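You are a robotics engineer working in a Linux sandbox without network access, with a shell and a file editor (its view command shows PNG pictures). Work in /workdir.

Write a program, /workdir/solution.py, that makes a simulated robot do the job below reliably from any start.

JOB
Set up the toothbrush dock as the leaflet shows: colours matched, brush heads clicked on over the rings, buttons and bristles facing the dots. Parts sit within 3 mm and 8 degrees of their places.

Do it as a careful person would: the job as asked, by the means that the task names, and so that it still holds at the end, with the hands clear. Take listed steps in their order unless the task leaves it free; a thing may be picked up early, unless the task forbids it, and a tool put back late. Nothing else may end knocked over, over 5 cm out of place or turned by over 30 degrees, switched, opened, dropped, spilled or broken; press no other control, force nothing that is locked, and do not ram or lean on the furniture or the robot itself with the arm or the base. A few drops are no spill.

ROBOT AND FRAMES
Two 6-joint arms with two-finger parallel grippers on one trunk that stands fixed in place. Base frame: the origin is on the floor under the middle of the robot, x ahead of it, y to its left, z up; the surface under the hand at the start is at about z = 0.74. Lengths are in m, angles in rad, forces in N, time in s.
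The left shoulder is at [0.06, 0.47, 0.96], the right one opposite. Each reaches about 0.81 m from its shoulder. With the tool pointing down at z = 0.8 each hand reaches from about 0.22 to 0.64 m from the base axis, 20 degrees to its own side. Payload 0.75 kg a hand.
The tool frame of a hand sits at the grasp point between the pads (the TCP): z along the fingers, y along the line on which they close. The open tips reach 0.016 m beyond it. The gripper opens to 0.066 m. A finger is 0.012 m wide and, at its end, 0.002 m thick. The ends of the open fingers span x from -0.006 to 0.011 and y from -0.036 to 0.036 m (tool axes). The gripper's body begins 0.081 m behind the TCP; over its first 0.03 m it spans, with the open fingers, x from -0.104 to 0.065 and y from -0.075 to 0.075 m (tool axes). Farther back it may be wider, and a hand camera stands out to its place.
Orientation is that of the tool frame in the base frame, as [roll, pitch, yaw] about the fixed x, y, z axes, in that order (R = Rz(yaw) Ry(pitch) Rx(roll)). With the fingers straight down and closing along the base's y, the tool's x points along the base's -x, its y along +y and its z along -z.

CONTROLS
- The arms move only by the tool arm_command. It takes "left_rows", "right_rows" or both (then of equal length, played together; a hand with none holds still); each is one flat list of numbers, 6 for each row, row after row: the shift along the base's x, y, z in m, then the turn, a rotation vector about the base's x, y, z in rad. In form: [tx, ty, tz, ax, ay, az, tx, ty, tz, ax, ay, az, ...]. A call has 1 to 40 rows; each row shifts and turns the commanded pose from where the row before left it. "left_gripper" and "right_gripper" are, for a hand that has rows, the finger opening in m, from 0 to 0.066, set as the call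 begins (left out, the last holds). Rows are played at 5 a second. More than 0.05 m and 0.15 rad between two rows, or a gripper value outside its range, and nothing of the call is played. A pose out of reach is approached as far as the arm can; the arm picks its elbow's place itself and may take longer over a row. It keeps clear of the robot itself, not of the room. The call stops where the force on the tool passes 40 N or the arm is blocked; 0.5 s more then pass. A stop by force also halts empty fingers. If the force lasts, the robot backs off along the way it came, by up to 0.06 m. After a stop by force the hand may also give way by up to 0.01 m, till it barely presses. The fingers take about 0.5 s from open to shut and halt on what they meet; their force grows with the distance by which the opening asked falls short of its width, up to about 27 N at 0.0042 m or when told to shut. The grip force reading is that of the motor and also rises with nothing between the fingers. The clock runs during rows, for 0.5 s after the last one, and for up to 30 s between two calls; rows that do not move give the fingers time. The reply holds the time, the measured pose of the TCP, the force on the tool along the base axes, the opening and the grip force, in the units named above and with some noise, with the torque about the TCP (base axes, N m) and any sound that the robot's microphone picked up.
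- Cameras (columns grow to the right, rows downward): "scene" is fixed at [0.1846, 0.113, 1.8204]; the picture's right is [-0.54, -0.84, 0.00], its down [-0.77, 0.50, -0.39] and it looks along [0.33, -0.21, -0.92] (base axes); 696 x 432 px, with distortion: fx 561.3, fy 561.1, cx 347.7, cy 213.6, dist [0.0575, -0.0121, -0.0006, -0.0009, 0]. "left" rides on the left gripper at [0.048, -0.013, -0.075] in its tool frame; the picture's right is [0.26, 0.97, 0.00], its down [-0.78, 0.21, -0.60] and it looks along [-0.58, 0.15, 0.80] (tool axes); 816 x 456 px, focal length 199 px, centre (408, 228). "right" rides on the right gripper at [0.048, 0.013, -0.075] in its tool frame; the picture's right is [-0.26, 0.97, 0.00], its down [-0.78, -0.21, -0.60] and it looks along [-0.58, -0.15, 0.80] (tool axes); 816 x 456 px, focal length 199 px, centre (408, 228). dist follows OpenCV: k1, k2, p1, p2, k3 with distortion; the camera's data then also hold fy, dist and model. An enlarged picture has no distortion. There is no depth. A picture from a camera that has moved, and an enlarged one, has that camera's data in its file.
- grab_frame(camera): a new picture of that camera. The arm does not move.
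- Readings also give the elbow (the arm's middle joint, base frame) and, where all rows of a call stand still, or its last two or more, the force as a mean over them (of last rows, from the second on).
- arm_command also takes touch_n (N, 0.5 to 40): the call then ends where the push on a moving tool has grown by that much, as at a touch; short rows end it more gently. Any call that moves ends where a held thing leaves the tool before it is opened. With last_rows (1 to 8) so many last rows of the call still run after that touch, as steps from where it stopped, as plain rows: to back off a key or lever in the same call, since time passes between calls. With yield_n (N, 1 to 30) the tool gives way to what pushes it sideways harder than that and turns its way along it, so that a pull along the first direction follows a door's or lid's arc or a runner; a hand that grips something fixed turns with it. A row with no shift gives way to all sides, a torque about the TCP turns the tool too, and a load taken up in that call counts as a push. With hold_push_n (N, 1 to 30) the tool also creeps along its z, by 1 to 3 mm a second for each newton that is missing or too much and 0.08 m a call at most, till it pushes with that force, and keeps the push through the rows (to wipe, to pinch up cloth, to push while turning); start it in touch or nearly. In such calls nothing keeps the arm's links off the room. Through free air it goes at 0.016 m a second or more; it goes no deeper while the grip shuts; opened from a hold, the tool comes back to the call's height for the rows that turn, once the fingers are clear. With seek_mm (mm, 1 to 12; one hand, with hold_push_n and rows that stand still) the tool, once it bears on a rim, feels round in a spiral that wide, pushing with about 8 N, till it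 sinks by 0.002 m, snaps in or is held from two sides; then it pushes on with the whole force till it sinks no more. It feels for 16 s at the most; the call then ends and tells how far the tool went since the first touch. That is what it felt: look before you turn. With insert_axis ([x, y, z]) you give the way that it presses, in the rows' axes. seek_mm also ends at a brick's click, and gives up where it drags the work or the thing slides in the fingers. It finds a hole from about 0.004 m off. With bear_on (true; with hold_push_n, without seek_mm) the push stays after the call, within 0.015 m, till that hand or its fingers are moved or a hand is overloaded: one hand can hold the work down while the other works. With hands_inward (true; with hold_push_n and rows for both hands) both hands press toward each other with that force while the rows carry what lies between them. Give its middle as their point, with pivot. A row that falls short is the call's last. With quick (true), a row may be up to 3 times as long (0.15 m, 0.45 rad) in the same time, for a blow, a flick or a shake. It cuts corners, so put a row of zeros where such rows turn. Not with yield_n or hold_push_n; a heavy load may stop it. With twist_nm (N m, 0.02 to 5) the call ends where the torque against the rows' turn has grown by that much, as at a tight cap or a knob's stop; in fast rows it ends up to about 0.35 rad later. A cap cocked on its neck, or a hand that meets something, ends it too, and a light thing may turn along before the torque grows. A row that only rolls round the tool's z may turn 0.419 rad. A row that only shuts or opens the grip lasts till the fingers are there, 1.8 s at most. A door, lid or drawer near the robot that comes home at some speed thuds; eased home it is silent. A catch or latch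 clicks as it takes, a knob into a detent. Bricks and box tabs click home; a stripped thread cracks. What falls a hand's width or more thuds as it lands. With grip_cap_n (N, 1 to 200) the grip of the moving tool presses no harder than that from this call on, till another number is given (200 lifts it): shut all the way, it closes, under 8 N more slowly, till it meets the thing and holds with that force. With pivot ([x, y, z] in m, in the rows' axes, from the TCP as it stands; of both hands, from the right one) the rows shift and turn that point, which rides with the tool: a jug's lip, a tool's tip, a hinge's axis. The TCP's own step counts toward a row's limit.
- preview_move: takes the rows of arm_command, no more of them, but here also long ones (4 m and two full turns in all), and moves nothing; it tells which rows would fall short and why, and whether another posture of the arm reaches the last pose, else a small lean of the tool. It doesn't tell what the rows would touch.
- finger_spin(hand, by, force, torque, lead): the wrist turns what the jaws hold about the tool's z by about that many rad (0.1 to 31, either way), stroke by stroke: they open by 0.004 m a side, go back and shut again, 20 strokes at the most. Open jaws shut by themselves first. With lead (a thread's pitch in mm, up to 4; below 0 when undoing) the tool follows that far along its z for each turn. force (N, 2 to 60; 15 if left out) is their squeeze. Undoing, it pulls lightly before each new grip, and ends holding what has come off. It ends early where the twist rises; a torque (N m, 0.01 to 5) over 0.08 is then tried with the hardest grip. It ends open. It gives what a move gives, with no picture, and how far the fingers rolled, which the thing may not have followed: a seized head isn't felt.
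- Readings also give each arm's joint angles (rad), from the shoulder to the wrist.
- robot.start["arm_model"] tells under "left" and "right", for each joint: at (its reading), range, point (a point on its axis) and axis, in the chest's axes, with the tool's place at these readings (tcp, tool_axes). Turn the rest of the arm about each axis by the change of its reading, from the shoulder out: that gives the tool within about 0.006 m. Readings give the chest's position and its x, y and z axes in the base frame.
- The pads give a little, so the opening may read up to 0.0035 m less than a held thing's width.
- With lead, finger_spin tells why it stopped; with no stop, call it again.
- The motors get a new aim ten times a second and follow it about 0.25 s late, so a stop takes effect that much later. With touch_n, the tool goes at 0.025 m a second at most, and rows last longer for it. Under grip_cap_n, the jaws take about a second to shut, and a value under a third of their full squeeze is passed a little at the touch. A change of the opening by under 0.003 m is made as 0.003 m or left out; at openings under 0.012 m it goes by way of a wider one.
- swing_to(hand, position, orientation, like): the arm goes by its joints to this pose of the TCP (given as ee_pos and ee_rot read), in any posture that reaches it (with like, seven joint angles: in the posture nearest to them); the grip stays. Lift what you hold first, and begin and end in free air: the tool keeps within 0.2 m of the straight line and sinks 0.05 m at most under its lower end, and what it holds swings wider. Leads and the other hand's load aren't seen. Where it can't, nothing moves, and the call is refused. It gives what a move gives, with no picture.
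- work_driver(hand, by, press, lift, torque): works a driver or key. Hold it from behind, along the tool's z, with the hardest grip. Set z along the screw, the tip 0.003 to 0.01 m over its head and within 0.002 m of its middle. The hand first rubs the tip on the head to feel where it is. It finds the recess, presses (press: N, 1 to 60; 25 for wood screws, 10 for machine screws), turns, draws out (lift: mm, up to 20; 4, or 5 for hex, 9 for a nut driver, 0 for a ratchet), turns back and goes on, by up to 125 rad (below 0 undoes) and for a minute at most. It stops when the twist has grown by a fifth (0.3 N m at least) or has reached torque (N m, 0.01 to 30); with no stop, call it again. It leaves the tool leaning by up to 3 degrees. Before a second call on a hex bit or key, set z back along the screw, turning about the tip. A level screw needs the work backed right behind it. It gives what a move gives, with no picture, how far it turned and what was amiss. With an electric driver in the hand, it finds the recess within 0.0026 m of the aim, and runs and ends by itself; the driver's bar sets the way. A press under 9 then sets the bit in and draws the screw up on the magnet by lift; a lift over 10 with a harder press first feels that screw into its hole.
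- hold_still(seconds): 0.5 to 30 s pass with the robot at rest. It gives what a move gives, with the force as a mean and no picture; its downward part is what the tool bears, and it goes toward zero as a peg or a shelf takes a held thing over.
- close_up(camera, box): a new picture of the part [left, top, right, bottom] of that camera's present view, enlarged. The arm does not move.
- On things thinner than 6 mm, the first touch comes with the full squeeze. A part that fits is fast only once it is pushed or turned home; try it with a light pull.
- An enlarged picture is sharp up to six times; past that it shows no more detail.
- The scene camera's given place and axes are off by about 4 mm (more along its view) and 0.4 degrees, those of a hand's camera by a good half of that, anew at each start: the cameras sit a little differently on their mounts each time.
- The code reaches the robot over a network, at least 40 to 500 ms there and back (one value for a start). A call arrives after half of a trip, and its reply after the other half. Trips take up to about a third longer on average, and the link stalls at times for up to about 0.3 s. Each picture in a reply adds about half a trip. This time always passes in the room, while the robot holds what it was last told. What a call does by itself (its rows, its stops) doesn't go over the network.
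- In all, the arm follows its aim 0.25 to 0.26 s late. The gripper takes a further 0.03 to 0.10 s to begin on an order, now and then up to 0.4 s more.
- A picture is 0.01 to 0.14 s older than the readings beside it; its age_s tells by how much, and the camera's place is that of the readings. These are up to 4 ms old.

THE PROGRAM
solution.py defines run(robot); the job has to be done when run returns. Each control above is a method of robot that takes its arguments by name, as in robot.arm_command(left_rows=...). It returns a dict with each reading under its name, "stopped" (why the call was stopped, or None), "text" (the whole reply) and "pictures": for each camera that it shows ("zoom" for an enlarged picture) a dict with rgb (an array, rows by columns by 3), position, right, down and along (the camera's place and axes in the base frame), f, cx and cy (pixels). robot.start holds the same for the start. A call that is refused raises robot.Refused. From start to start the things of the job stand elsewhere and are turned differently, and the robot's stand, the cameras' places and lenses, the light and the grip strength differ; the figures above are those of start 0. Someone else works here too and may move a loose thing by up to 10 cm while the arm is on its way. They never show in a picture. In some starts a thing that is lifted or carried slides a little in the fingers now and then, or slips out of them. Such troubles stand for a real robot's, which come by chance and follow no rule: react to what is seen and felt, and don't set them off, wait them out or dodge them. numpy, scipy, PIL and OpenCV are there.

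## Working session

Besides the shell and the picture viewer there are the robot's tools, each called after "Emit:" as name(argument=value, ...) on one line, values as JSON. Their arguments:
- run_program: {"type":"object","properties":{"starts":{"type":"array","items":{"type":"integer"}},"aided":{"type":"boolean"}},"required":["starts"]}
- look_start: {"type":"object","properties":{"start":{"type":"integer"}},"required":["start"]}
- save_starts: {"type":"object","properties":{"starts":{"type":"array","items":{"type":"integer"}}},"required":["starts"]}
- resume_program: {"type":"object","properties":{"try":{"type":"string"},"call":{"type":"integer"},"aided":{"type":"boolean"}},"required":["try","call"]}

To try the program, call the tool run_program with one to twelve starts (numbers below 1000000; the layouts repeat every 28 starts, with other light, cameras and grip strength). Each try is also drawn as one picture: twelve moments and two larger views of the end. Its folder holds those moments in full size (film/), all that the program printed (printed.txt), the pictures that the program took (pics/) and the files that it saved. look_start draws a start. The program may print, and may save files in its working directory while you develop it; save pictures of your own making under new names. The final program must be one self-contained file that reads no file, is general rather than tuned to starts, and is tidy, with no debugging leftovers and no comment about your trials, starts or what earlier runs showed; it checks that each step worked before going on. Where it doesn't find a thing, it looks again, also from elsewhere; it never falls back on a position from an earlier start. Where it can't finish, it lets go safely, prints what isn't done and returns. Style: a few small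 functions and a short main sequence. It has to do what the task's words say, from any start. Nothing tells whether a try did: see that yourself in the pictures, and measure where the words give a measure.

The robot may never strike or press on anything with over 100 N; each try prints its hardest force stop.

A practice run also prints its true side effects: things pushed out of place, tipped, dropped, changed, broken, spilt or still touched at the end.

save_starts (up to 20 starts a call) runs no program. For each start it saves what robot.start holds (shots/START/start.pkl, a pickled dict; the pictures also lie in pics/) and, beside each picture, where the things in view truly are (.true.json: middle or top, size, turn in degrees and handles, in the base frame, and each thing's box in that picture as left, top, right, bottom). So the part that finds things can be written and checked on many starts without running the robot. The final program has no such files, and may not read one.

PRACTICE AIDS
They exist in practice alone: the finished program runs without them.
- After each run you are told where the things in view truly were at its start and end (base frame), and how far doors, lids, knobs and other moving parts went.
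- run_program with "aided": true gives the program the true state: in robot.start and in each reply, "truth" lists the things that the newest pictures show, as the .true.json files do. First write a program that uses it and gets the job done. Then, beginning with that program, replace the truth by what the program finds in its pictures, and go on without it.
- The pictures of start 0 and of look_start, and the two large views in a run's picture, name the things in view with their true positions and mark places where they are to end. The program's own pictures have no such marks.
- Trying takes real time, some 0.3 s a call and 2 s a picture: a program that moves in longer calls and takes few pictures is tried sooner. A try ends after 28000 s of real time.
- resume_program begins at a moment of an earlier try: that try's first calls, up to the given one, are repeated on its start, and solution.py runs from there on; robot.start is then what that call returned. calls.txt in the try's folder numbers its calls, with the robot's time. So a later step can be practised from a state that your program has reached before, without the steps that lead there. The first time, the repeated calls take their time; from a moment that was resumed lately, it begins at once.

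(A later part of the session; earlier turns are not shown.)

```bash
cd /workdir && cat src/a_geom.py src/e_arm.py src/f_world.py src/h_move.py
```

```text
from contextlib import suppress

import cv2
import numpy as np
from scipy.ndimage import gaussian_filter1d
from scipy.optimize import least_squares
from scipy.spatial import ConvexHull
from scipy.spatial.transform import Rotation

MM = 1e-3
DEG = np.pi / 180
UP = np.array([0.0, 0.0, 1.0])
TABLE = 0.74


# ---------------------------------------------------------------- poses

def pose(p=(0, 0, 0), turn=(0, 0, 0)):
    """4x4 pose from a position and a rotation vector or matrix."""
    T = np.eye(4)
    turn = np.asarray(turn, float)
    T[:3, :3] = turn if turn.ndim == 2 else cv2.Rodrigues(turn)[0]
    T[:3, 3] = p
    return T


def inv(T):
    return pose(-T[:3, :3].T @ T[:3, 3], T[:3, :3].T)


def apply(T, P):
    return np.asarray(P, float) @ T[:3, :3].T + T[:3, 3]


def rotvec(R):
    return Rotation.from_matrix(R[:3, :3]).as_rotvec()


def gap(A, B):
    """Shift and turn (base axes) that lead from pose A to pose B."""
    return np.r_[B[:3, 3] - A[:3, 3], rotvec(B[:3, :3] @ A[:3, :3].T)]


def moved(T, step):
    return pose(T[:3, 3] + step[:3], pose(turn=step[3:])[:3, :3] @ T[:3, :3])


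def shifted(T, shift):
    return pose(shift) @ T


def upright(p, yaw=0.0):
    return pose(p, UP * yaw)


def yaw_of(T):
    return np.arctan2(T[1, 0] - T[0, 1], T[0, 0] + T[1, 1])


def tilt_of(T):
    return np.arccos(np.clip(T[2, 2], -1, 1))


def wrap(a):
    return (a + np.pi) % (2 * np.pi) - np.pi


def unit(v):
    return v / np.maximum(np.linalg.norm(v, axis=-1, keepdims=True), 1e-12)


def norm(v):
    return np.linalg.norm(v, axis=-1)


# ---------------------------------------------------------------- arms

UPPER_ARM, FOREARM, HAND = np.array([0.06, 0.0, 0.3]), 0.3, 0.1998
TOOL_AXES = np.array([[0, 0, 1], [0, 1, 0], [-1, 0, 0]], float)
JOINT_LOW = np.array([-3.05, -1.81, 0.04, -3.05, 0.0, -3.05])
JOINT_HIGH = np.array([3.05, 1.22, 3.1, 3.05, 2.19, 3.05])
STIFFNESS = np.array([200, 290, 350, 70, 200, 70])
JOINT_STEP = np.array([0.06, 0.06, 0.07, 0.11, 0.11, 0.13])
OPEN, PADS = 0.066, np.array([3.5, 0, 9]) * MM


def about(axis, angle):
    """Rotation matrices about the x, y or z axis (0, 1, 2)."""
    R = np.zeros(np.shape(angle) + (3, 3))
    i, j = (axis + 1) % 3, (axis + 2) % 3
    R[..., axis, axis] = 1
    R[..., i, i] = R[..., j, j] = np.cos(angle)
    R[..., j, i], R[..., i, j] = np.sin(angle), -np.sin(angle)
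    return R


def forward(shoulder, q):
    """Tool poses for joint angles (... x 6)."""
    q = np.moveaxis(np.asarray(q, float), -1, 0)
    upper = about(2, q[0]) @ about(1, q[1])
    fore = upper @ about(1, q[2] - np.pi / 2)
    T = np.zeros(q.shape[1:] + (4, 4))
    T[..., :3, :3] = fore @ about(0, q[3]) @ about(1, q[4]) @ about(0, q[5]) @ TOOL_AXES
    T[..., :3, 3] = shoulder + upper @ UPPER_ARM + FOREARM * fore[..., 0] + HAND * T[..., :3, 2]
    T[..., 3, 3] = 1
    return T


def backward(shoulder, T):
    """Joint angles for tool poses; out of reach the elbow comes out straight."""
    w = T[..., :3, 3] - HAND * T[..., :3, 2] - shoulder
    a, d, crook = norm(UPPER_ARM), norm(w), np.arctan2(UPPER_ARM[0], UPPER_ARM[2])
    elbow = np.arccos(np.clip((d ** 2 - a ** 2 - FOREARM ** 2) / (2 * a * FOREARM), -1, 1))
    lean = np.arccos(w[..., 2] / d) - np.arctan2(FOREARM * np.sin(elbow), a + FOREARM * np.cos(elbow))
    q = [np.arctan2(w[..., 1], w[..., 0]), lean - crook, elbow + crook]
    M = np.swapaxes(about(2, q[0]) @ about(1, q[1] + q[2] - np.pi / 2), -1, -2) @ T[..., :3, :3] @ TOOL_AXES.T
    return np.stack(q + [np.arctan2(M[..., 1, 0], -M[..., 2, 0]), np.arccos(np.clip(M[..., 0, 0], -1, 1)),
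                         np.arctan2(M[..., 0, 1], M[..., 0, 2])], -1)


def jacobian(shoulder, q, point=(0, 0, 0)):
    """How a point of the tool shifts, and the tool turns, with each joint."""
    T = forward(shoulder, q + np.r_[np.zeros((1, 6)), np.eye(6) * 1e-5]) @ pose(point)
    return np.array([gap(T[0], B) for B in T[1:]]).T / 1e-5


def friction(q):
    """For each joint: how far its aim must be set off against gravity, and its dead band to either side."""
    elbow = UPPER_ARM[0] * np.cos(q[1]) + UPPER_ARM[2] * np.sin(q[1])
    fore = FOREARM * np.sin(q[1] + q[2])
    hand = 0.09 * (np.sin(q[1] + q[2]) * np.cos(q[4]) + np.cos(q[1] + q[2]) * np.sin(q[4]) * np.cos(q[3]))
    on_elbow = 9.8 * fore + 6.4 * hand
    on_shoulder = 17.2 * elbow + on_elbow
    sag = np.array([0, -3.7 * on_shoulder, -3.0 * on_elbow, 0, 0, 0])
    return sag * 1e-3, np.array([2.0, 7 + 2.1 * on_shoulder, 2.3 * on_elbow, 1.5, 1.5, 1.5]) * 1e-3


def camera_pose(picture):
    axes = np.array([picture["right"], picture["down"], picture["along"]], float).T
    return pose(picture["position"], Rotation.from_matrix(axes).as_matrix())


class Retry(Exception):
    """A step did not work out; look again and plan anew."""


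class Bump(Retry):
    """The hand has met something, which may have been pushed away."""


class Lost(Retry):
    """A thing is not where it was."""

    def __init__(self, thing):
        super().__init__("the " + thing.name + " is not where it was")
        self.thing = thing


class Failure(Exception):
    """The job cannot be carried on."""


class Arm:
    """One arm, driven by its joints' true angles: the readings plus the offsets that the camera has shown."""

    def __init__(self, robot, side):
        self.robot, self.side = robot, side
        start = robot.start
        self.shoulder = np.add(start["chest position"], np.array(start["arm_model"][side]["point"][1]) @ start["chest axes"])
        self.offset, self.slack = np.zeros(6), np.zeros(6)
        self.load = None
        self.take(start)
        self.aim = self.aim_for(self.read, self.slack)
        self.mount = self.given_mount = inv(self.T) @ camera_pose(start["pictures"][side])
        self.lens = start["pictures"][side]

    def take(self, reply):
        read = pose(reply[self.side + "_ee_pos"], Rotation.from_euler("xyz", reply[self.side + "_ee_rot"]).as_matrix())
        self.read, self.width = backward(self.shoulder, read), reply[self.side + "_grip_width"]
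        self.reply = reply
        if self.load and self.load.kind == "head" and "heard: snap" in reply["text"]:
            self.load.clicked = True

    @property
    def q(self):
        return self.read + self.offset

    @property
    def T(self):
        """The tool's pose."""
        return forward(self.shoulder, self.q)

    def joints(self, T):
        return backward(self.shoulder, T)

    def aim_for(self, read, slack):
        return forward(self.shoulder, read + friction(read)[0] + slack)

    def send(self, aims, opening=None, **options):
        """Plays the rows that lead from the present aim through these."""
        rows = []
        for aim in aims:
            step = gap(self.aim, aim)
            n = int(max(norm(step[:3]) / 0.049, norm(step[3:]) / 0.148)) + 1
            rows, self.aim = rows + [step / n] * n, aim
        if opening is not None:
            options[self.side + "_gripper"] = float(np.clip(opening, 0, OPEN))
        for i in range(0, len(rows), 40):
            self.take(self.robot.arm_command(**{self.side + "_rows": np.ravel(rows[i:i + 40]).tolist()}, **options))
            if self.reply["stopped"]:
                self.aim = forward(self.shoulder, self.read)
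                raise (Bump if "force" in self.reply["stopped"] else Retry)(self.reply["stopped"])

    def relax(self):
        """Takes back whatever push the arm is making."""
        self.slack = np.zeros(6)
        self.send([self.aim_for(self.read, 0)])

    def grip(self, opening, squeeze=200):
        self.send([self.aim], opening, grip_cap_n=squeeze)

    def follow(self, path, opening=None, extra=0, touching=False):
        """Moves through a list of joint angles, one a row, with the aims set ahead by the joints' friction.

        What is then still missing is put down to friction, unless the tool may be touching something."""
        begin, read, slack, aims = self.read, self.read, self.slack, []
        for q in path:
            step = q - self.offset - read
            slack = np.where(np.abs(step) > 4e-4, np.sign(step) * friction(read + step)[1], slack)
            if not aims and len(path) > 1 and not touching:
                aims.append(self.aim_for(read, slack))
            read = read + step
            aims.append(self.aim_for(read, slack + extra))
        self.send(aims, opening)
        band = friction(self.read)[1]
        went = (np.abs(self.read - begin) > 4e-3) & (np.abs(slack) > 0.99 * friction(read)[1]) & (slack * (self.read - begin) > 0)
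        self.slack = np.where(went, np.sign(slack) * band, np.clip(slack + read - self.read, -band, band))
        if not touching:
            self.aim = self.aim_for(self.read, self.slack)

    def line(self, start, goal, step):
        """Joint angles along a straight line of the tool."""
        way = gap(start, goal)
        n = int(max(norm(way[:3]) / step, norm(way[3:]) / (5 * step))) + 1
        return self.joints(np.array([moved(start, way * (k + 1) / n) for k in range(n)]))

    def glide(self, goal, step=0.012, **options):
        self.follow(self.line(self.T, goal, step), **options)

    def yielding(self, point, force):
        """How far the soft joints give way to a force that the tool puts on this point."""
        return jacobian(self.shoulder, self.q, apply(inv(self.T), point))[:3].T @ force / STIFFNESS


# ---------------------------------------------------------------- what stands where

FAR, HIGH = 0.67, TABLE + 0.165


def white_of(rgb):
    """The colour cast of the brightest pixels that are not clipped."""
    pixels = rgb.reshape(-1, 3).astype(float)
    pixels = pixels[pixels.max(1) < 250]
    cast = np.median(pixels[pixels.min(1) >= np.percentile(pixels.min(1), 85)], 0)
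    return cast / cast.mean()


class World:
    """The arms and all that is known about the things on the table."""

    def __init__(self, robot):
        self.robot = robot
        self.arms = [Arm(robot, side) for side in ("left", "right")]
        self.white = {arm: white_of(arm.lens["rgb"]) for arm in self.arms}
        self.dock = Thing("dock", dock_shape(), standing(120))
        self.trays = [Thing("tray", tray_shape(), standing(45, np.pi)) for _ in range(2)]
        self.steps = leaflet_steps(self.dock)
        self.seats = [seat for step in self.steps for seat in step]
        self.parts = list(dict.fromkeys(part for seat in self.seats for part in seat.parts))
        self.stands, self.lost, self.surveying, self.high, self.home = [], {}, True, HIGH, None

    @property
    def things(self):
        return [thing for thing in [self.dock] + self.trays + self.stands + self.parts if thing.T is not None]

    def other(self, arm):
        return self.arms[1 - self.arms.index(arm)]

    def obstacles(self, skip=None):
        return [(thing.shape, thing.T) for thing in self.things if thing is not skip]

    def look(self, arm, around=None):
        """A view from an arm's camera: all of it, or enlarged so that it just holds these points."""
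        size, zoom = np.array(arm.lens["rgb"].shape[1::-1]), 1
        if around is not None:
            q = apply(inv(arm.T @ arm.mount), around)
            uv = np.clip(q[:, :2] / np.maximum(q[:, 2:], 0.01) * arm.lens["f"] + size / 2, 0, size)
            zoom = min(6, (size / (np.ptp(uv, axis=0) + 16)).min())
        if zoom < 1.2:
            picture = self.robot.grab_frame(camera=arm.side)["pictures"][arm.side]
        else:
            half = size / zoom / 2
            middle = np.clip((uv.min(0) + uv.max(0)) / 2, half, size - half)
            box = [int(x) for x in (*(middle - half), *(middle + half))]
            picture = self.robot.close_up(camera=arm.side, box=box)["pictures"]["zoom"]
        arm.read = arm.joints(camera_pose(picture) @ inv(arm.given_mount))
        return View(picture, arm.T @ arm.mount, self.white[arm], self.obstacles() + [(finger_shape(arm.width), arm.T)])

    def floor(self, P):
        """The height of the table, tray or dock under these points."""
        height = np.full(np.shape(P)[:-1], TABLE)
        for thing, half, top in [(tray, (0.105, 0.13), TRAY_FLOOR) for tray in self.trays] + [(self.dock, (0.146, 0.042), DOCK_FLOOR)]:
            if thing.T is not None:
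                height[(np.abs(apply(inv(thing.T), P)[..., :2]) < half).all(-1)] = TABLE + top
        return height

    def within(self, P, distance):
        """Which points lie in front of the robot and no farther than this from a shoulder, seen from above."""
        return (P[..., 0] > 0.18) & np.any([norm((P - arm.shoulder)[..., :2]) < distance for arm in self.arms], 0)

    def unseen(self, P, radii):
        """How far spheres reach in where something may stand unseen: around the work, at the robot's stand, or low in a survey."""
        height = P[..., 2] - TABLE
        behind = P[..., 0] + radii - (FAR + 0.3 * height)
        edge = max([tray.T[1, 3] + 0.13 for tray in self.trays if tray.T is not None] + [0.36])
        beside = np.minimum(np.minimum(P[..., 1] + radii - edge, P[..., 0] + radii - 0.5), 0.15 - height + radii)
        stand = 2 * (np.minimum(0.18 - P[..., 0], 0.88 - P[..., 2]) + radii)
        low = (self.high - P[..., 2] + radii) * self.surveying
        return np.max([behind, beside, stand, np.maximum(low, 0)], (0, -1))

    def free_spots(self, part):
        """Places on the bare table or a tray with room around them."""
        P = np.stack(np.meshgrid(np.arange(0.34, 0.63, 0.035), np.arange(-0.35, 0.36, 0.035), TABLE), -1).reshape(-1, 3)
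        P[:, 2] = self.floor(P)
        P = P[P[:, 2] < TABLE + DOCK_FLOOR / 2]
        room = clearance(P[:, None] + UP * 0.008, np.zeros(1), self.obstacles(skip=part), 0.06)
        return [Seat("spot", None, p / MM, 4, [part]) for p in P[room >= min(part.shape.balls()[:, 3].max() + 0.022, room.max())]]


# ---------------------------------------------------------------- moving

def hand_and_load(arm, opening=0):
    balls = hand_balls(max(arm.width, opening))
    if arm.load:
        load = arm.load.shape.balls()
        balls = np.r_[balls, np.c_[apply(arm.load.place, load[:, :3]), load[:, 3]]]
    return balls


def room(world, arm, tools, balls):
    """The least gap, up to 3 cm, that the hand has at these poses."""
    P, radii = spheres(arm, tools, balls)
    above = (P[..., 2] - radii).min(-1) - TABLE
    return np.min([clearance(P, radii, world.obstacles(skip=arm.load)), above, 0.03 - world.unseen(P, radii)], 0)


def arch(q, r, lift):
    """A way between two postures, in half rows, on which the shoulder lifts the arm by up to this angle."""
    rise = np.eye(6)[1] * lift
    rows = int(((np.abs(r - q) + np.pi * rise) / JOINT_STEP).max()) + 2
    share = np.linspace(0, 1, 2 * rows + 1)[:, None]
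    return q + (r - q) * share - rise * np.sin(np.pi * share)


def travel(world, arm, goal, opening=None):
    """Takes the hand and its load to a pose: up and back as far as needed, across or over, and down again."""
    balls = hand_and_load(arm, opening or 0)

    def gaps(path):
        return room(world, arm, forward(arm.shoulder, path), balls)

    def ways_out(T):
        """Straight ways from T to places with more room, each with its cost and the room at its end."""
        home = unit((arm.shoulder - T[:3, 3]) * [1, 1, 0])
        for up in (0, 0.03, 0.06, 0.1, 0.14, 0.19):
            for back in (0 * UP, -0.05 * T[:3, 2], 0.05 * home, 0.11 * home):
                shift = UP * up + back
                if not shift.any() or strain(arm, shifted(T, shift)) < NO_WAY:
                    path = np.r_[[arm.joints(T)], arm.line(T, shifted(T, shift), 0.016)]
                    free = gaps(path)
                    yield norm(shift) + 60 * max(min(free[0], 0.012) - MM - free.min(), 0), path, free[-1]

    outs, ins = list(ways_out(arm.T)), list(ways_out(goal))
    ways = [(a[0] + b[0] + 0.4 * lift, min(a[2], b[2], 0.025), a[1], b[1], lift) for a in outs for b in ins for lift in (0, 0.15, 0.3, 0.45)]
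    best, route = np.inf, None
    for cost, ends, away, into, lift in sorted(ways, key=lambda way: way[0] - 20 * way[1]):
        if cost - 20 * ends >= best:
            break
        across = arch(away[-1], into[-1], lift)
        free = min(gaps(across).min(), ends)
        if free > min(ends - 2 * MM, 0.012) and cost - 20 * free < best:
            best, route = cost - 20 * free, np.r_[away[1:], across[2::2], into[-2::-1]]
    if route is None:
        raise Retry("the " + arm.side + " hand has no free way")
    arm.follow(route, opening)
    if norm(gap(arm.T, goal)[:3]) > 0.035:
        raise Retry("the " + arm.side + " hand did not get there")


def park(world, arm):
    """Takes a hand up and to its own side, out of the other's way."""
    goal = pose((0.32, arm.shoulder[1], 1.05), downward(0, 20 * DEG))
    if norm(gap(arm.T, goal)[:3]) > 0.05:
        travel(world, arm, goal)


def viewpoint(world, arm, point, distance, azimuth, lean):
    """The cost and tool pose of the best view of a point from about this distance and direction."""
    azimuths, leans, scales = np.meshgrid(TURNS, np.arange(-15, 61, 7.5) * DEG, (0.85, 1, 1.2, 1.45))
    tools = np.zeros(leans.shape + (4, 4))
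    tools[..., :3, :3], tools[..., 3, 3] = downward(azimuths, leans), 1
    sight = arm.mount[:3, 3] + distance * scales[..., None] * unit(np.array([-0.12, 0, 1]))
    tools[..., :3, 3] = point - np.einsum("...ij,...j->...i", tools[..., :3, :3], sight)
    cost = strain(arm, tools) + (wrap(azimuths - azimuth) / 0.4) ** 2 + ((leans - lean) / 0.2) ** 2 + (np.log(scales) / 0.25) ** 2
    best = np.argsort(cost, axis=None)[:200]
    tools, cost = tools.reshape(-1, 4, 4)[best], cost.ravel()[best]
    cost += ((0.03 - room(world, arm, tools, hand_and_load(arm))) / 0.004) ** 2
    return cost.min(), tools[cost.argmin()]


def bearing(arm, point):
    return np.arctan2(*(point - arm.shoulder)[1::-1])


def peer(world, arms, point, distance, turn=0.0, lean=0.0, azimuth=None):
    """Aims the camera of the best placed of some arms at a point. turn counts from the arm's own direction."""
    views = {arm: viewpoint(world, arm, point, distance, bearing(arm, point) + turn if azimuth is None else azimuth, lean)
             for arm in arms}
    arm = min(views, key=lambda arm: views[arm][0])
    park(world, world.other(arm))
    if views[arm][0] < NO_WAY:
        travel(world, arm, views[arm][1])
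    return arm
```

```bash
cd /workdir && cat src/i_find.py
```

```text
# ---------------------------------------------------------------- finding things

POSTS = [(0.46, 0.0), (0.48, -0.36), (0.5, 0.26), (0.6, -0.36), (0.36, -0.2), (0.33, -0.42), (0.36, 0.16), (0.5, 0.48),
         (0.5, -0.16), (0.62, 0.2), (0.36, -0.55), (0.66, -0.14), (0.68, -0.5), (0.36, 0.44), (0.7, 0.05)]
COARSE = (12, 8, 5, 3, 2)
ABSENT, LIKELY, SURE = range(3)


def pixels(view, shape, T, length):
    return length * view.f[0] / norm(apply(T, shape.middle) - view.eye)


def spread_of(shift, height, tilt, yaw):
    return np.array([shift * MM, shift * MM, height * MM, tilt, tilt, yaw])


def track(view, thing, reach, spread, others=()):
    """Finds a thing again within reach (mm) of its pose, or near other poses. Returns its pose and the share of its edges found."""
    shape, T = thing.shape, thing.T
    start = best_shift(view, shape, T, max(pixels(view, shape, T, reach * MM), 4))
    found = [fit(view, shape, T, spread, COARSE[2:])] + [fit(view, shape, first, spread, COARSE, T) for first in (start, T)]
    found += [fit(view, shape, other, spread, (18,) + COARSE) for other in others]
    scores = [support(view, shape, placed) @ [2, -1] - 4 * (k > 0) - 10 * (k > 2) for k, placed in enumerate(found)]
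    T = found[np.argmax(scores)]
    return T, share(view, shape, T)


def best_of(view, shape, starts, spread):
    """The best fit from some first guesses, and by how many edge points it beats those that are turned otherwise."""
    found = [fit(view, shape, T, spread, (18,) + COARSE) for T in starts]
    scores = np.array([support(view, shape, placed) @ [2, -1] for placed in found])
    best = found[scores.argmax()]
    others = [score for score, placed in zip(scores, found) if norm(gap(best, placed)[3:]) > 30 * DEG]
    return best, scores.max() - max(others, default=0)


def rolls(T, pivot=(0, 0, 0)):
    """The pose T in eight turns about a line along its axis."""
    return [T @ pose(pivot) @ turn @ inv(pose(pivot)) for turn in standing(8)]


def faced(view, handle, T, belief):
    """The pose T of a handle or its half turn, whichever has the button where the picture shows it, or else where it was believed to be.

    Also returns whether the picture tells."""
    eye = apply(inv(T), view.eye)
    side = np.sign(eye[1])
    panel = np.array([(x, side * 11.3, z) for x in (-2, 0, 2) for z in range(58, 100, 3)]) * MM
    shown = view.shows(apply(T, panel), skip=handle.shape) & (side * unit(eye - panel)[:, 1] > 0.15)
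    plain = sample(view.plane(*handle.shape.tints), view.project(apply(T, panel))[None])[0] > 0.15
    vote = side * np.mean(shown * np.where(plain, 1, -1))
    return T @ upright(0 * UP, np.pi * (vote + 0.5 * T[:3, 1] @ belief[:3, 1] < 0)), abs(vote) > 0.6


def mistakes(thing, T):
    """The poses that can be taken for T from afar."""
    if thing.kind == "tray":
        steps = np.arange(-2, 3) * 0.025
        return [T @ upright((x, y, 0), yaw) for x in steps for y in steps for yaw in (0, np.pi / 2)]
    if thing.kind == "ring" and T[2, 3] > TABLE + 0.1:
        return [T] + [cocked @ pose(UP * 4 * MM, (0.4, 0, 0)) for cocked in rolls(T)]
    return rolls(T, thing.shape.heart) if thing.keyed else [T]


def slid(view, shape, T, reach):
    """The pose T, moved on its level by up to about reach (m) to where its outline matches best."""
    middle = apply(T, shape.middle)
    seen_at = apply(best_shift(view, shape, T, pixels(view, shape, T, reach)), shape.middle)
    return shifted(T, view.at_height(view.project(seen_at), middle[2]) - middle)


def close_view(world, arm, thing, poses):
    """A close-up that holds a thing in all these poses."""
    thing.put(poses[0])
    view = world.look(arm, np.concatenate([apply(T, thing.shape.points(0.015)) for T in poses]))
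    thing.put(None)
    return view


def heading(world, arm, thing, T):
    """Finds the way in which a lying thing points."""
    heart = pose(apply(T, thing.shape.heart))
    turned = [heart @ turn @ inv(heart) @ T for turn in standing(24)]
    view = close_view(world, arm, thing, turned)
    return best_of(view, thing.shape, [slid(view, thing.shape, T, 0.012) for T in turned], spread_of(10, 6, 0.2, 0.2))[0]


def examine(world, arm, thing, T, rough=False):
    """Checks a pose in a close-up. Returns the refined pose and how sure it is."""
    shape, belief = thing.shape, T
    view = close_view(world, arm, thing, [T])
    spread = spread_of(20, 20, 0.08, 0.1) if rough else spread_of(10, 4, 0.02 if tilt_of(T) < 0.2 else 0.2, 0.3)
    if thing.kind == "tray":
        spread = spread_of(10, 0.5, 0.01, 0.3)
    if thing.kind == "handle" and tilt_of(T) < 0.2:
        view.blockers.append((stand_shape(60, 60, 1, 14), T))
    T, lead = best_of(view, shape, [slid(view, shape, start, 0.014) for start in mistakes(thing, T)], spread)
    if thing.keyed and colour_score(view, shape, T) > 0.1:
        T, lead = best_of(view, shape, rolls(T), spread)
    T, turn_known = faced(view, thing, T, belief) if thing.kind == "handle" else (T, lead > 15 or not thing.keyed)
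    seen, due = support(view, shape, T)
    whole = min(len(shape.edges(apply(inv(T), view.eye))[1]), 560)
    likely = seen > 0.5 * due and seen > 0.3 * whole and colour_score(view, shape, T) > 0.15
    sure = likely and seen > 0.62 * due and seen > 0.5 * whole and turn_known
    note(view, thing, T, seen, due, whole, int(likely) + int(sure), lead)
    return T, SURE if sure else LIKELY if likely else ABSENT


def note(*a):
    pass


def unexplained(world, arm, view, thing):
    """A mask of the pixels that are not taken up by the fingers or by known things which look like this one."""
    groups = [apply(part.T, part.shape.points(3 * MM)) for part in world.parts if part.T is not None]
    if thing.kind == "tray":
        groups += [apply(tray.T, tray.shape.points()) for tray in world.trays if tray.T is not None]
    if world.dock.T is not None and thing is not world.dock:
        groups += [apply(world.dock.T, np.array(circle(9, 22, 8, (x, -26))) * MM) for x in SOCKETS.values()]
    free = np.ones(view.size[::-1], np.float32)
    for points in groups + [apply(arm.T, corners) for corners in finger_shape(arm.width).corners]:
        if apply(inv(view.T), points)[:, 2].min() > 0.005:
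            cv2.fillConvexPoly(free, cv2.convexHull(np.clip(view.project(points), -2000, 3000).astype(np.int32)), 0)
    free[[0, -1]] = free[:, [0, -1]] = 0
    return free


def offers(world, arm, view, things, fallen):
    """Where in a wide view these things may stand, or those that may have fallen lie: (score, name, pose), likeliest first."""
    found = []
    for thing in {thing.name: thing for thing in things}.values():
        free, count = unexplained(world, arm, view, thing), 1 + sum(other.name == thing.name for other in things)
        for lies in (False, True)[:1 + (thing in fallen)]:
            stances = [T for T in thing.stances if (tilt_of(T) > 0.5) == lies]
            if stances:
                places = proposals(view, thing.shape, stances, free, count, lambda P: world.within(P, 0.72 if lies else 0.78))
                found += [(score - 0.1 * lies, thing.name, T) for score, T in places]
    return sorted(found, key=lambda offer: -offer[0])


def identify(world, arm, view, things, least, fallen=(), rough=False):
    """Places those of the things that a wide view and its close-ups show. Returns the ones that are not sure yet."""
    doubtful = []
    for _, name, T in offers(world, arm, view, things, fallen):
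        thing = next((thing for thing in things if thing.name == name and thing.T is None), None)
        if thing is None or colour_score(view, thing.shape, T, unexplained(world, arm, view, thing)) < least / (1 + (thing.kind == "ring")):
            continue
        if thing in world.parts:
            heart = apply(T, thing.shape.heart)
            T = shifted(T, view.at_height(view.project(heart), heart[2] + world.floor(heart) - TABLE) - heart)
        T, grade = examine(world, arm, thing, heading(world, arm, thing, T) if tilt_of(T) > 0.5 else T, rough)
        twins, apart = [other for other in world.things if other.kind == thing.kind], 0.2 if thing.kind == "tray" else 0.012
        if grade and all(norm(apply(other.T, thing.shape.middle) - apply(T, thing.shape.middle)) > apart for other in twins):
            thing.put(T)
            doubtful += [thing] * (grade == LIKELY)
    return doubtful


def confirm(world, thing, rough=False):
    """Looks at a thing from near by, and from more sides if need be. It counts as not found if the doubt remains."""
    T, votes = thing.T, 0
    for turn in (0, 1, -1):
        arm = peer(world, world.arms, apply(T, thing.shape.middle), 0.22 if thing in world.parts else 0.3, turn, 0.45)
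        seen_at, grade = examine(world, arm, thing, T, rough)
        T, votes = seen_at if grade else T, votes + grade
        thing.put(T)
        if grade == SURE:
            return
    if votes < 2:
        thing.put(None)


def search(world, things, near=None, rough=False):
    """Looks from one place after another, then from other sides and for fainter signs, until these things are found."""
    posts = [np.array([*post, TABLE]) for post in POSTS]
    if near is not None:
        near = np.array([*near[:2], TABLE])
        posts = sorted(posts + [near], key=lambda post: norm(post - near))
    world.surveying = True
    for count, (turn, post) in enumerate((turn, post) for turn in (0, 0.9, -0.9) for post in posts):
        missing = [thing for thing in things if thing.T is None and (thing.kind != "tray" or turn == 0)]
        if missing:
            arm = peer(world, world.arms, post, 0.3 - 0.04 * abs(turn), turn)
            wary = near is not None or count > 2
            fallen = [thing for thing in missing if near is not None or turn or (wary and thing.kind != "ring")]
            for thing in identify(world, arm, world.look(arm), missing, 0.14 if turn else 0.22 if wary else 0.35, fallen, rough):
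                confirm(world, thing, rough)
    world.surveying = False
    for thing in things:
        if thing.T is None and thing.kind != "tray":
            raise Failure("the " + thing.name + " was not found")
        if thing.T is not None and not rough:
            floor = world.floor(thing.T[:3, 3]) if thing in world.parts else TABLE
            if thing not in world.parts or (tilt_of(thing.T) < 0.1 and abs(thing.T[2, 3] - floor) < 0.008):
                thing.put(upright((*thing.T[:2, 3], floor), yaw_of(thing.T)))


def survey(world):
    """Finds the trays and all parts, and notes the holders and pegs in which parts stand."""
    search(world, world.parts + world.trays)
    for part in world.parts:
        if part.kind in STANDS and tilt_of(part.T) < 0.2 and world.floor(part.T[:3, 3]) > TABLE:
            world.stands.append(Thing(part.kind + " stand", stand_shape(*STANDS[part.kind])))
            world.stands[-1].put(part.T)
    world.home = world.dock.T
    return True


# ---------------------------------------------------------------- calibration

def calibrate_mount(world, arm):
    """Corrects the camera's place on the hand by where it sees the open fingers."""
    fingers = finger_shape(arm.width)
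    fingers.solids = []
    view = world.look(arm, apply(arm.T, [(5 * MM, y, z) for y in (-0.047, 0.047) for z in (0.018, -0.02)]))
    view.blockers = []
    starts = [best_shift(view, fingers, shifted(arm.T, view.T[:3, 2] * depth * MM), 60) for depth in range(-9, 10, 3)]
    found = [fit(view, fingers, T, spread_of(4, 4, 0.004, 0.004), (18,) + COARSE, arm.T) for T in starts]
    T = max(found, key=lambda T: share(view, fingers, T))
    print("mount", arm.side, share(view, fingers, T), gap(arm.T, T) * 1e3)
    if share(view, fingers, T) > 0.78:
        arm.mount = inv(T) @ view.T


def solve_offsets(world, sights):
    """Sets the joint offsets and the dock's pose that best explain all sights of it."""
    def dock(x):
        return upright((x[12], x[13], TABLE), x[14])

    def misses(x):
        offsets = dict(zip(world.arms, (x[:6], x[6:12])))
        return np.array([gap(forward(arm.shoulder, read + offsets[arm]) @ arm.mount @ seen, dock(x)) for arm, read, seen in sights])

    first = np.r_[world.arms[0].offset, world.arms[1].offset, world.dock.T[:2, 3], yaw_of(world.dock.T)]
    x = least_squares(lambda x: np.r_[(misses(x) / spread_of(2.5, 2.5, 0.008, 0.008)).ravel(), x[:12] / 0.03], first).x
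    world.arms[0].offset, world.arms[1].offset = x[:6], x[6:12]
    world.dock.put(dock(x))
    print("calib miss", norm(misses(x)[:, :3]).max() * 1e3)


def calibrate(world):
    """Finds the dock, and learns the true joint angles and the colour cast from views of it by both hands."""
    dock, sights = world.dock, []
    for arm in world.arms:
        calibrate_mount(world, arm)
    search(world, [dock], rough=True)
    world.surveying = True
    for arm in world.arms[::-1]:
        for turn, lean, distance in ((0, 0, 0.3), (0.9, 0.3, 0.27), (0, 0.7, 0.33), (-0.9, 0.3, 0.27), (0, 0.2, 0.4), (0.4, 0, 0.25)):
            peer(world, [arm], dock.T[:3, 3], distance, turn, lean)
            if arm.mount is arm.given_mount:
                calibrate_mount(world, arm)
            view, last = world.look(arm), dock.T
            dock.put(None)
            T = None if identify(world, arm, view, [dock], 0.14, rough=True) else dock.T
            dock.put(last)
            if T is not None:
                plate = apply(T, np.array([(x, y, 20) for x in range(-130, 131, 4) for y in range(-42, 43, 4)]) * MM)
                world.white[arm] = white_of(sample(view.rgb, view.project(plate[view.shows(plate, skip=dock.shape)])[None]) * world.white[arm])
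                sights.append((arm, arm.read, inv(view.T) @ T))
                solve_offsets(world, sights)
    return len({arm for arm, _, _ in sights}) == 2
```

```bash
cd /workdir && cat src/j_work.py
```

```text
# ---------------------------------------------------------------- picking

def refind(world, arm, part, reach):
    """Measures a part again in a close-up before the fingers close on it."""
    view, before = world.look(arm, apply(part.T, part.shape.points(reach * MM / 2))), part.T
    T, found = track(view, part, reach, spread_of(4, 3, 0.02, 0.03) if tilt_of(part.T) < 0.2 else spread_of(4, 3, 0.05, 0.05))
    if found < 0.4:
        raise Lost(part)
    if part.keyed and found < 0.7:
        turned, lead = best_of(view, part.shape, rolls(T), spread_of(4, 3, 0.02, 0.3))
        if lead > 25 and norm(gap(T, turned)[3:]) > 30 * DEG and share(view, part.shape, turned) > found + 0.1:
            T = turned
    part.put(faced(view, part, T, before)[0] if part.kind == "handle" else T)
    if part.keyed and norm(gap(before, part.T)[3:]) > 20 * DEG:
        raise Retry("the " + part.name + " faces another way")


def check_rims(world, move):
    """Measures again a tray whose rim is close to the fingers' way, and gives up the grasp if it has become too tight."""
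    def free(tray):
        return clearance(*spheres(move.arm, move.part.T @ move.grasp, hand_balls(move.take_opening)), [(tray.shape, tray.T)])

    for tray in world.trays:
        if tray.T is not None and free(tray) < 0.012:
            level = apply(move.part.T, move.part.shape.points())[:, 2].min() - world.floor(move.part.T[:3, 3])
            tray.put(upright((*tray.T[:2, 3], TABLE + np.clip(level, -4 * MM, 4 * MM)), yaw_of(tray.T)))
            around = [tray.T @ pose((x * MM, y * MM, 0)) for x in (-6, 6) for y in (-6, 6)]
            T, found = track(world.look(move.arm), tray, 9, spread_of(5, 0.5, 0.003, 0.01), around)
            print("rim %.1f" % (free(tray) * 1e3))
            tray.put(T if found > 0.45 else tray.T)
            print("rim now %.1f" % (free(tray) * 1e3))
            if free(tray) < (2.5 - len(move.part.failed)) * MM:
                raise Retry("the tray's rim is in the way")


def reach_for(world, move):
    """Brings the open fingers round a part, looking again and again on the way."""
    arm, part = move.arm, move.part
    for back in (0.11, BACK_OFF):
        stop = part.T @ move.grasp @ pose(-UP * back)
        if back == BACK_OFF or (strain(arm, stop) < 3 and room(world, arm, stop, hand_balls(OPEN)) > 0.015):
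            travel(world, arm, stop, move.take_opening)
            refind(world, arm, part, 12)
    check_rims(world, move)
    for back in (0.02, 0):
        arm.glide(part.T @ move.grasp @ pose(-UP * back), 0.008)
        refind(world, arm, part, 5)
    for enough in (1.3, 1.3, 1.6, 2, 2.5, min(2 + len(part.failed), 6)):
        miss = gap(arm.T, part.T @ move.grasp)[:3]
        print("pick miss", miss * 1e3)
        if norm(miss) < enough * MM:
            return
        arm.glide(shifted(arm.T, 0.7 * miss), 0.005, touching=miss[2] < -3 * MM)
    raise Retry("the fingers did not get round the " + part.name)


def squared(T):
    """The pose that a part at T (tool frame) takes between closing fingers: centred, with its axis along the pads."""
    pivot = apply(T, UP * apply(inv(T), PADS)[2])
    return pose(pivot * [1, 0, 1], np.cross(T[:3, 2], unit(T[:3, 2] * [1, 0, 1]))) @ pose(-pivot) @ T


def pick(world, move):
    """Closes the fingers on a part and lifts it."""
    arm, part = move.arm, move.part
    part.failed.append(part.T @ move.grasp)
    part.clicked &= on_shaft(world, part)
    park(world, world.other(arm))
    reach_for(world, move)
    arm.grip(0, part.squeeze)
    print("width", arm.width * 1e3, move.width * 1e3)
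    if not -4.5 * MM < arm.width - move.width < 2 * MM:
        arm.grip(move.take_opening)
        raise Retry("the fingers did not close on the " + part.name)
    part.failed.pop()
    arm.load = part
    part.put(arm.T @ squared(inv(arm.T) @ part.T), arm)
    if not on_shaft(world, part):
        arm.glide(shifted(arm.T, UP * LIFT), 0.006)
    check_load(world, arm)


def check_load(world, arm):
    """Measures how the part now sits in the fingers, where it may have slid down or swung. Returns whether it has."""
    part, before, pads = arm.load, arm.load.T, arm.T @ pose(PADS)
    slides = [shifted(before, -UP * drop) for drop in np.arange(0, min(0.8 * part.shape.middle[2], 0.035), 0.008)]
    slides += [shifted(before, UP * 0.008)] * on_shaft(world, part)
    swings = [pads @ pose(turn=(0, swing * DEG, 0)) @ inv(pads) @ T for T in slides[::2] for swing in range(-100, 101, 10)]
    for others, spread in ((slides, spread_of(3, 3, 0.04, 0.03)), (swings, spread_of(5, 5, 0.1, 0.1))):
        view = world.look(arm, np.concatenate([apply(T, part.shape.points(5 * MM)) for T in others]))
        T, found = track(view, part, 4, spread, others[1:])
        if found > 0.45 and support(view, part.shape, T)[0] > 30:
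            part.put(T, arm)
            break
    step = gap(before, part.T)
    return norm(step[:3]) > 5 * MM or norm(step[3:]) > 6 * DEG


def check_turn(world, arm, head):
    """Measures in a close-up of its bristles how a head is turned about its axis. Returns by how much that is new."""
    shape, points, turns = head.shape, head.shape.points(4 * MM), np.arange(-44, 45, 2) * DEG
    view = world.look(arm, apply(head.T, points[points[:, 2] > 0.054]))
    view.blockers, reach = [], pixels(view, shape, head.T, 2.5 * MM)
    fits = [fit(view, shape, best_shift(view, shape, T, reach), spread_of(0.7, 1, 0.02, 1e-4), COARSE[1:], T)
            for T in head.T @ np.array([pose(turn=UP * turn) for turn in turns])]
    scores = gaussian_filter1d([support(view, shape, T) @ [1.5, -0.5] for T in fits], 1)
    turn = turns[np.argmax(scores - 10 * np.abs(turns))] * (scores.max() - np.median(scores) > 12)
    head.put(head.T @ pose(turn=UP * turn), head.carrier)
    print("turn %.0f prom %.0f top %.0f" % (turn / DEG, scores.max() - np.median(scores), scores.max()))
    note(view, head, head.T, 0, 0, 0, 0, 0)
    return abs(turn)


# ---------------------------------------------------------------- placing

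def offset(move):
    """Shift and turn of the carried part from its goal."""
    return gap(move.goal, move.part.T)


def check_base(world, arm, base, near):
    """Measures again a handle, or the dock near a pose, unless it is out of sight. A handle keeps the dock's turn."""
    if base is None:
        return
    close = apply(near, np.r_[np.eye(3), -np.eye(3)] * 0.055) if base is world.dock else apply(base.T, base.shape.points(5 * MM))
    for around in (close, None):
        view = world.look(arm, around)
        T, found = track(view, base, 9, spread_of(4, 4, 0.015, 0.02))
        in_sight = len(view.outline(base.shape, T)[0]) > 25
        if in_sight and found > 0.42:
            return base.put(T @ upright(0 * UP, (yaw_of(world.dock.T) - yaw_of(T)) * (base is not world.dock)), base.carrier)
    if in_sight:
        raise Lost(base)


def sight(world, move):
    """Measures the carried part and its base from one place."""
    if check_load(world, move.arm):
        raise Retry("the " + move.part.name + " has slid in the fingers")
    check_base(world, move.arm, move.seat.base, move.goal)


def steer(move, height, aside=0, touching=False):
    """Brings the carried part to a height over its goal, and most of the way to it sideways."""
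    miss = UP * height + aside - offset(move)[:3]
    move.arm.glide(shifted(move.arm.T, miss * [0.7, 0.7, 1]), 0.005, touching=touching)
    print("  h %.1f" % (height * 1e3), offset(move) * 1e3, move.arm.reply[move.arm.side + "_wrist_force"])


def lower(move, start, aside):
    """Lowers the carried part in short steps until it bears on something, lining it up just over the entry.

    Where it sticks part of the way in, it is pushed somewhat harder."""
    seat, stride = move.seat, 3.2 * MM
    heights = seat.entry + 1.5 * MM - stride * np.arange(-8, 12)
    for height in heights[(heights < start - MM) & (heights > -12 * MM)]:
        for _ in range(5 if seat.base and seat.entry < height < seat.entry + stride else 1):
            if offset(move)[2] < min(height, seat.entry - 1.5 * MM):
                break
            steer(move, height, aside, touching=height < seat.entry)
            if norm((offset(move)[:3] - aside)[:2]) < 0.7 * MM:
                break
        reached = offset(move)[2]
        sticks = seat.base and move.part.kind != "head" and 2 * MM < reached < seat.entry - 2.5 * MM
        at_end = seat.base and height < stride - 4.5 * MM and not sticks
        if at_end or (height < seat.depth and reached > height + (9 if sticks else 4.5) * MM):
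            return


def insert(world, move):
    """Carries the part over its seat and lowers it in, feeling round where it catches on a rim."""
    arm, part, seat = move.arm, move.part, move.seat
    travel(world, arm, shifted(move.goal, UP * (seat.depth + 0.02)) @ inv(part.place))
    if part.kind == "head":
        check_load(world, arm)
        check_turn(world, arm, part)
    sight(world, move)
    height = seat.depth + 0.006
    for attempt in range(7):
        arm.glide(shifted(move.goal, UP * (height + 0.005)) @ inv(part.place), 0.006)
        aside = 0.5 * MM * (attempt // 2) * np.array([np.cos(2.4 * attempt), np.sin(2.4 * attempt), 0])
        steer(move, height, aside)
        sight(world, move)
        lower(move, height, aside)
        sight(world, move)
        print("attempt", attempt, part.name, offset(move) * 1e3)
        if on_shaft(world, part):
            press(move, 20, seat.play)
        if offset(move)[2] < seat.play:
            return
        height = max(offset(move)[2], seat.entry) + 0.005
        arm.glide(shifted(arm.T, UP * (height - offset(move)[2])), 0.005)
    part.failed.append(arm.T)
    raise Retry("the " + part.name + " does not go in")


def line_up(world, move):
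    """Turns a head on its shaft until its bristles face the dot. While it is held by the neck, the fingers hide them."""
    arm, part, shaft = move.arm, move.part, move.seat.T
    for _ in range(4):
        if part.grips is not NECK_GRIPS and check_turn(world, arm, part) > 11 * DEG:
            raise Retry("the head has turned in the fingers")
        print("line up", offset(move) * 1e3)
        if abs(offset(move)[5]) < 3 * DEG:
            return
        arm.glide(shaft @ pose(turn=-UP * offset(move)[5]) @ inv(shaft) @ arm.T, 0.005, touching=True)


def press(move, most, depth):
    """Pushes a head down its shaft, straight and ever harder up to a force, until it snaps or is this far down."""
    arm, part = move.arm, move.part
    q, bias = arm.joints(shifted(move.goal, UP * 3 * MM) @ inv(part.place)), np.zeros(6)
    with suppress(Retry):
        for force in np.arange(10, most, 3):
            if part.clicked or offset(move)[2] < depth:
                return
            arm.send([arm.aim_for(q - arm.offset, arm.yielding(part.T[:3, 3], -UP * force) + bias)] * 2)
            print("  F", force, offset(move) * 1e3, arm.reply[arm.side + "_wrist_force"])
            miss = gap(part.T, move.goal) * [1, 1, 0, 1, 1, 1]
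            bias += 0.5 * np.linalg.solve(jacobian(arm.shoulder, arm.q, part.place[:3, 3]), miss)


def click_on(world, move):
    """Sets a head on its shaft and presses it on. It has clicked if that was heard, or if it is home after a firm second press.

    For that second press it is taken by its neck, where the fingers bear on its shoulder."""
    arm, part = move.arm, move.part
    if not on_shaft(world, part):
        insert(world, move)
    line_up(world, move)
    press(move, 50, -4 * MM)
    if not part.clicked and part.grips is NECK_GRIPS:
        arm.relax()
        sight(world, move)
        part.clicked |= offset(move)[2] < 1.2 * MM


def let_go(arm, opening):
    """Eases off, opens the fingers and backs away along them."""
    arm.relax()
    if arm.load:
        arm.load.put(arm.load.T)
        arm.load = None
    arm.grip(opening)
    arm.glide(arm.T @ pose(-UP * BACK_OFF), 0.008)


def check_seat(world, move):
    """Looks whether the part that was let go has stayed where it belongs. A head that has clicked can only be turned wrongly."""
    arm, part, seat = move.arm, move.part, move.seat
    part.put(move.goal, seat.base)
    with suppress(Lost):
        check_base(world, arm, seat.base, move.goal)
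    view = world.look(arm, apply(part.T, part.shape.points(6 * MM)))
    T, found = track(view, part, 6, spread_of(2, 3, 0.01, 0.005) if on_shaft(world, part) else spread_of(3, 3, 0.04, 0.05))
    part.put(part.T if found < 0.35 else faced(view, part, T, T)[0] if part.kind == "handle" else T)
    if found < 0.35 and not part.clicked:
        raise Lost(part)
    if part.kind == "head":
        check_turn(world, arm, part)
    miss = gap(move.goal, part.T)
    print("placed", part.name, seat.name, "%.2f" % found, miss * 1e3)
    astray = not part.clicked and (norm(miss[:3]) > 3 * MM or norm(miss[3:5]) > 7 * DEG)
    turned = part.keyed and abs(miss[5]) > (5 + len(part.failed) / 2) * DEG
    if seat.base is not None and (astray or turned):
        part.failed.append(move.goal @ move.grasp)
        raise Retry("the " + part.name + " does not sit right")


def place(world, move):
    """Seats the carried part, or stands it on a spot."""
    part, seat = move.part, move.seat
    clicks = part.kind == "head" and seat.base is not None
    (click_on if clicks else insert)(world, move)
    let_go(move.arm, move.leave_opening)
    check_seat(world, move)
    if clicks and not part.clicked:
        raise Retry("the head did not click on")
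    if seat.base is None:
        part.detours += 1
    else:
        seat.fill(part, move.goal)


def set_down(world, arm):
    """Lays or stands what a hand holds on a free spot, in whatever way it can, and lets go."""
    part, tools = arm.load, []
    if on_shaft(world, part):
        return let_go(arm, 0.028)
    for spot in world.free_spots(part):
        for R in downward(bearing(arm, spot.T[:3, 3]) + np.array([[0], [1.2], [-1.2]]), LEANS).reshape(-1, 3, 3):
            T = pose(turn=R) @ part.place
            foot = np.r_[apply(T, part.shape.middle)[:2], apply(T, part.shape.points())[:, 2].min() - MM]
            tools.append(pose(spot.T[:3, 3] - foot, R))
    tools = np.array(tools)
    free = np.minimum(room(world, arm, tools, hand_balls(arm.width + 0.016)) + 0.01, room(world, arm, shifted(tools, UP * 0.012), hand_and_load(arm)))
    axes = (tools @ part.place)[:, :3, 2]
    awkward = 10 * np.abs(axes[:, 2]) * norm(axes[:, :2]) + 2 * axes[:, 0] + 10 * tools[:, 0, 3]
    goal = tools[(strain(arm, tools) + 400 * np.maximum(0.012 - free, 0) + awkward).argmin()]
    travel(world, arm, shifted(goal, UP * 0.03))
    arm.glide(goal, 0.005)
    world.lost[part] = part.T
    let_go(arm, arm.width + 0.016)


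def carry(world, seat):
    """Takes a part to a seat, or to a free spot on the way there. Returns whether the seat is filled."""
    if seat.part is None and not any(arm.load for arm in world.arms):
        loose = [part for part in seat.parts if part.carrier is None]
        for head in (part for part in loose if part.kind == "head"):
            head.grips = NECK_GRIPS if on_shaft(world, head) and not head.clicked else COLLAR_GRIPS
        move = plan(world, seat, [part for part in loose if on_shaft(world, part)] or loose)
        print(">>", seat.name, move.arm.side, "%.1f" % move.cost, move.seat.name, move.grasp[:3, 3] * 1e3, "lean %.0f" % (np.arccos(-move.grasp[2, 2]) / DEG))
        if move.cost >= NO_WAY and tilt_of(move.part.T) > 1:
            askew(world, move)
            print(">> askew", move.arm.side, "%.1f" % move.cost, move.part.T[:3, 2] @ (move.part.T @ move.grasp)[:3, 1], move.width)
        if move.cost >= NO_WAY:
            raise Lost(move.part)
        pick(world, move)
    for arm in world.arms:
        if arm.load:
            move = plan(world, seat, [arm.load])
            print("  >", "%.1f" % move.cost, move.seat.name)
            place(world, move) if move.cost < NO_WAY else set_down(world, arm)
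    return seat.part is not None


# ---------------------------------------------------------------- troubles

def relocate(world, thing, last):
    """Finds a thing that was last seen at a pose: first in a seat close by, else anywhere."""
    for arm in world.arms:
        if arm.load and on_shaft(world, arm.load):
            set_down(world, arm)
        park(world, arm)
    world.high = max([HIGH] + [apply(part.T, part.shape.points())[:, 2].max() + 0.015 for part in world.things
                               if thing is world.dock and not isinstance(part.carrier, Arm)])
    places = [seat.T for seat in world.seats if thing in seat.parts and seat.part is None and seat.T is not None] or [last]
    thing.put(next((T for T in places if norm((T - last)[:2, 3]) < 0.02), None))
    if thing.T is not None:
        confirm(world, thing)
    search(world, [thing], last[:3, 3])


def recover(world):
    """Finds out what the hands still hold, lifts it clear, and looks for what has moved or fallen."""
    for arm in world.arms:
        if arm.load:
            part = arm.load
            with suppress(Retry):
                arm.grip(0, part.squeeze)
            if arm.width < 4 * MM:
                part.put(part.T)
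                arm.load, world.lost[part] = None, part.T
            if room(world, arm, arm.T, hand_and_load(arm)) < 0.015 and not (arm.load and on_shaft(world, part)):
                arm.glide(shifted(arm.T, UP * 0.04), 0.006)
    for thing, last in list(world.lost.items()):
        relocate(world, thing, last)
        del world.lost[thing]


def persist(world, action, *details):
    """Repeats an action until it reports success, with a recovery before each new try."""
    for _ in range(14):
        try:
            recover(world)
            if action(world, *details):
                return
        except (Retry, world.robot.Refused) as trouble:
            print("Trying again:", trouble)
            thing = trouble.thing if isinstance(trouble, Lost) and trouble.thing.carrier is None else world.dock
            if isinstance(trouble, (Lost, Bump)) and thing.T is not None:
                world.lost[thing] = thing.T
    raise Failure("too many tries")
```

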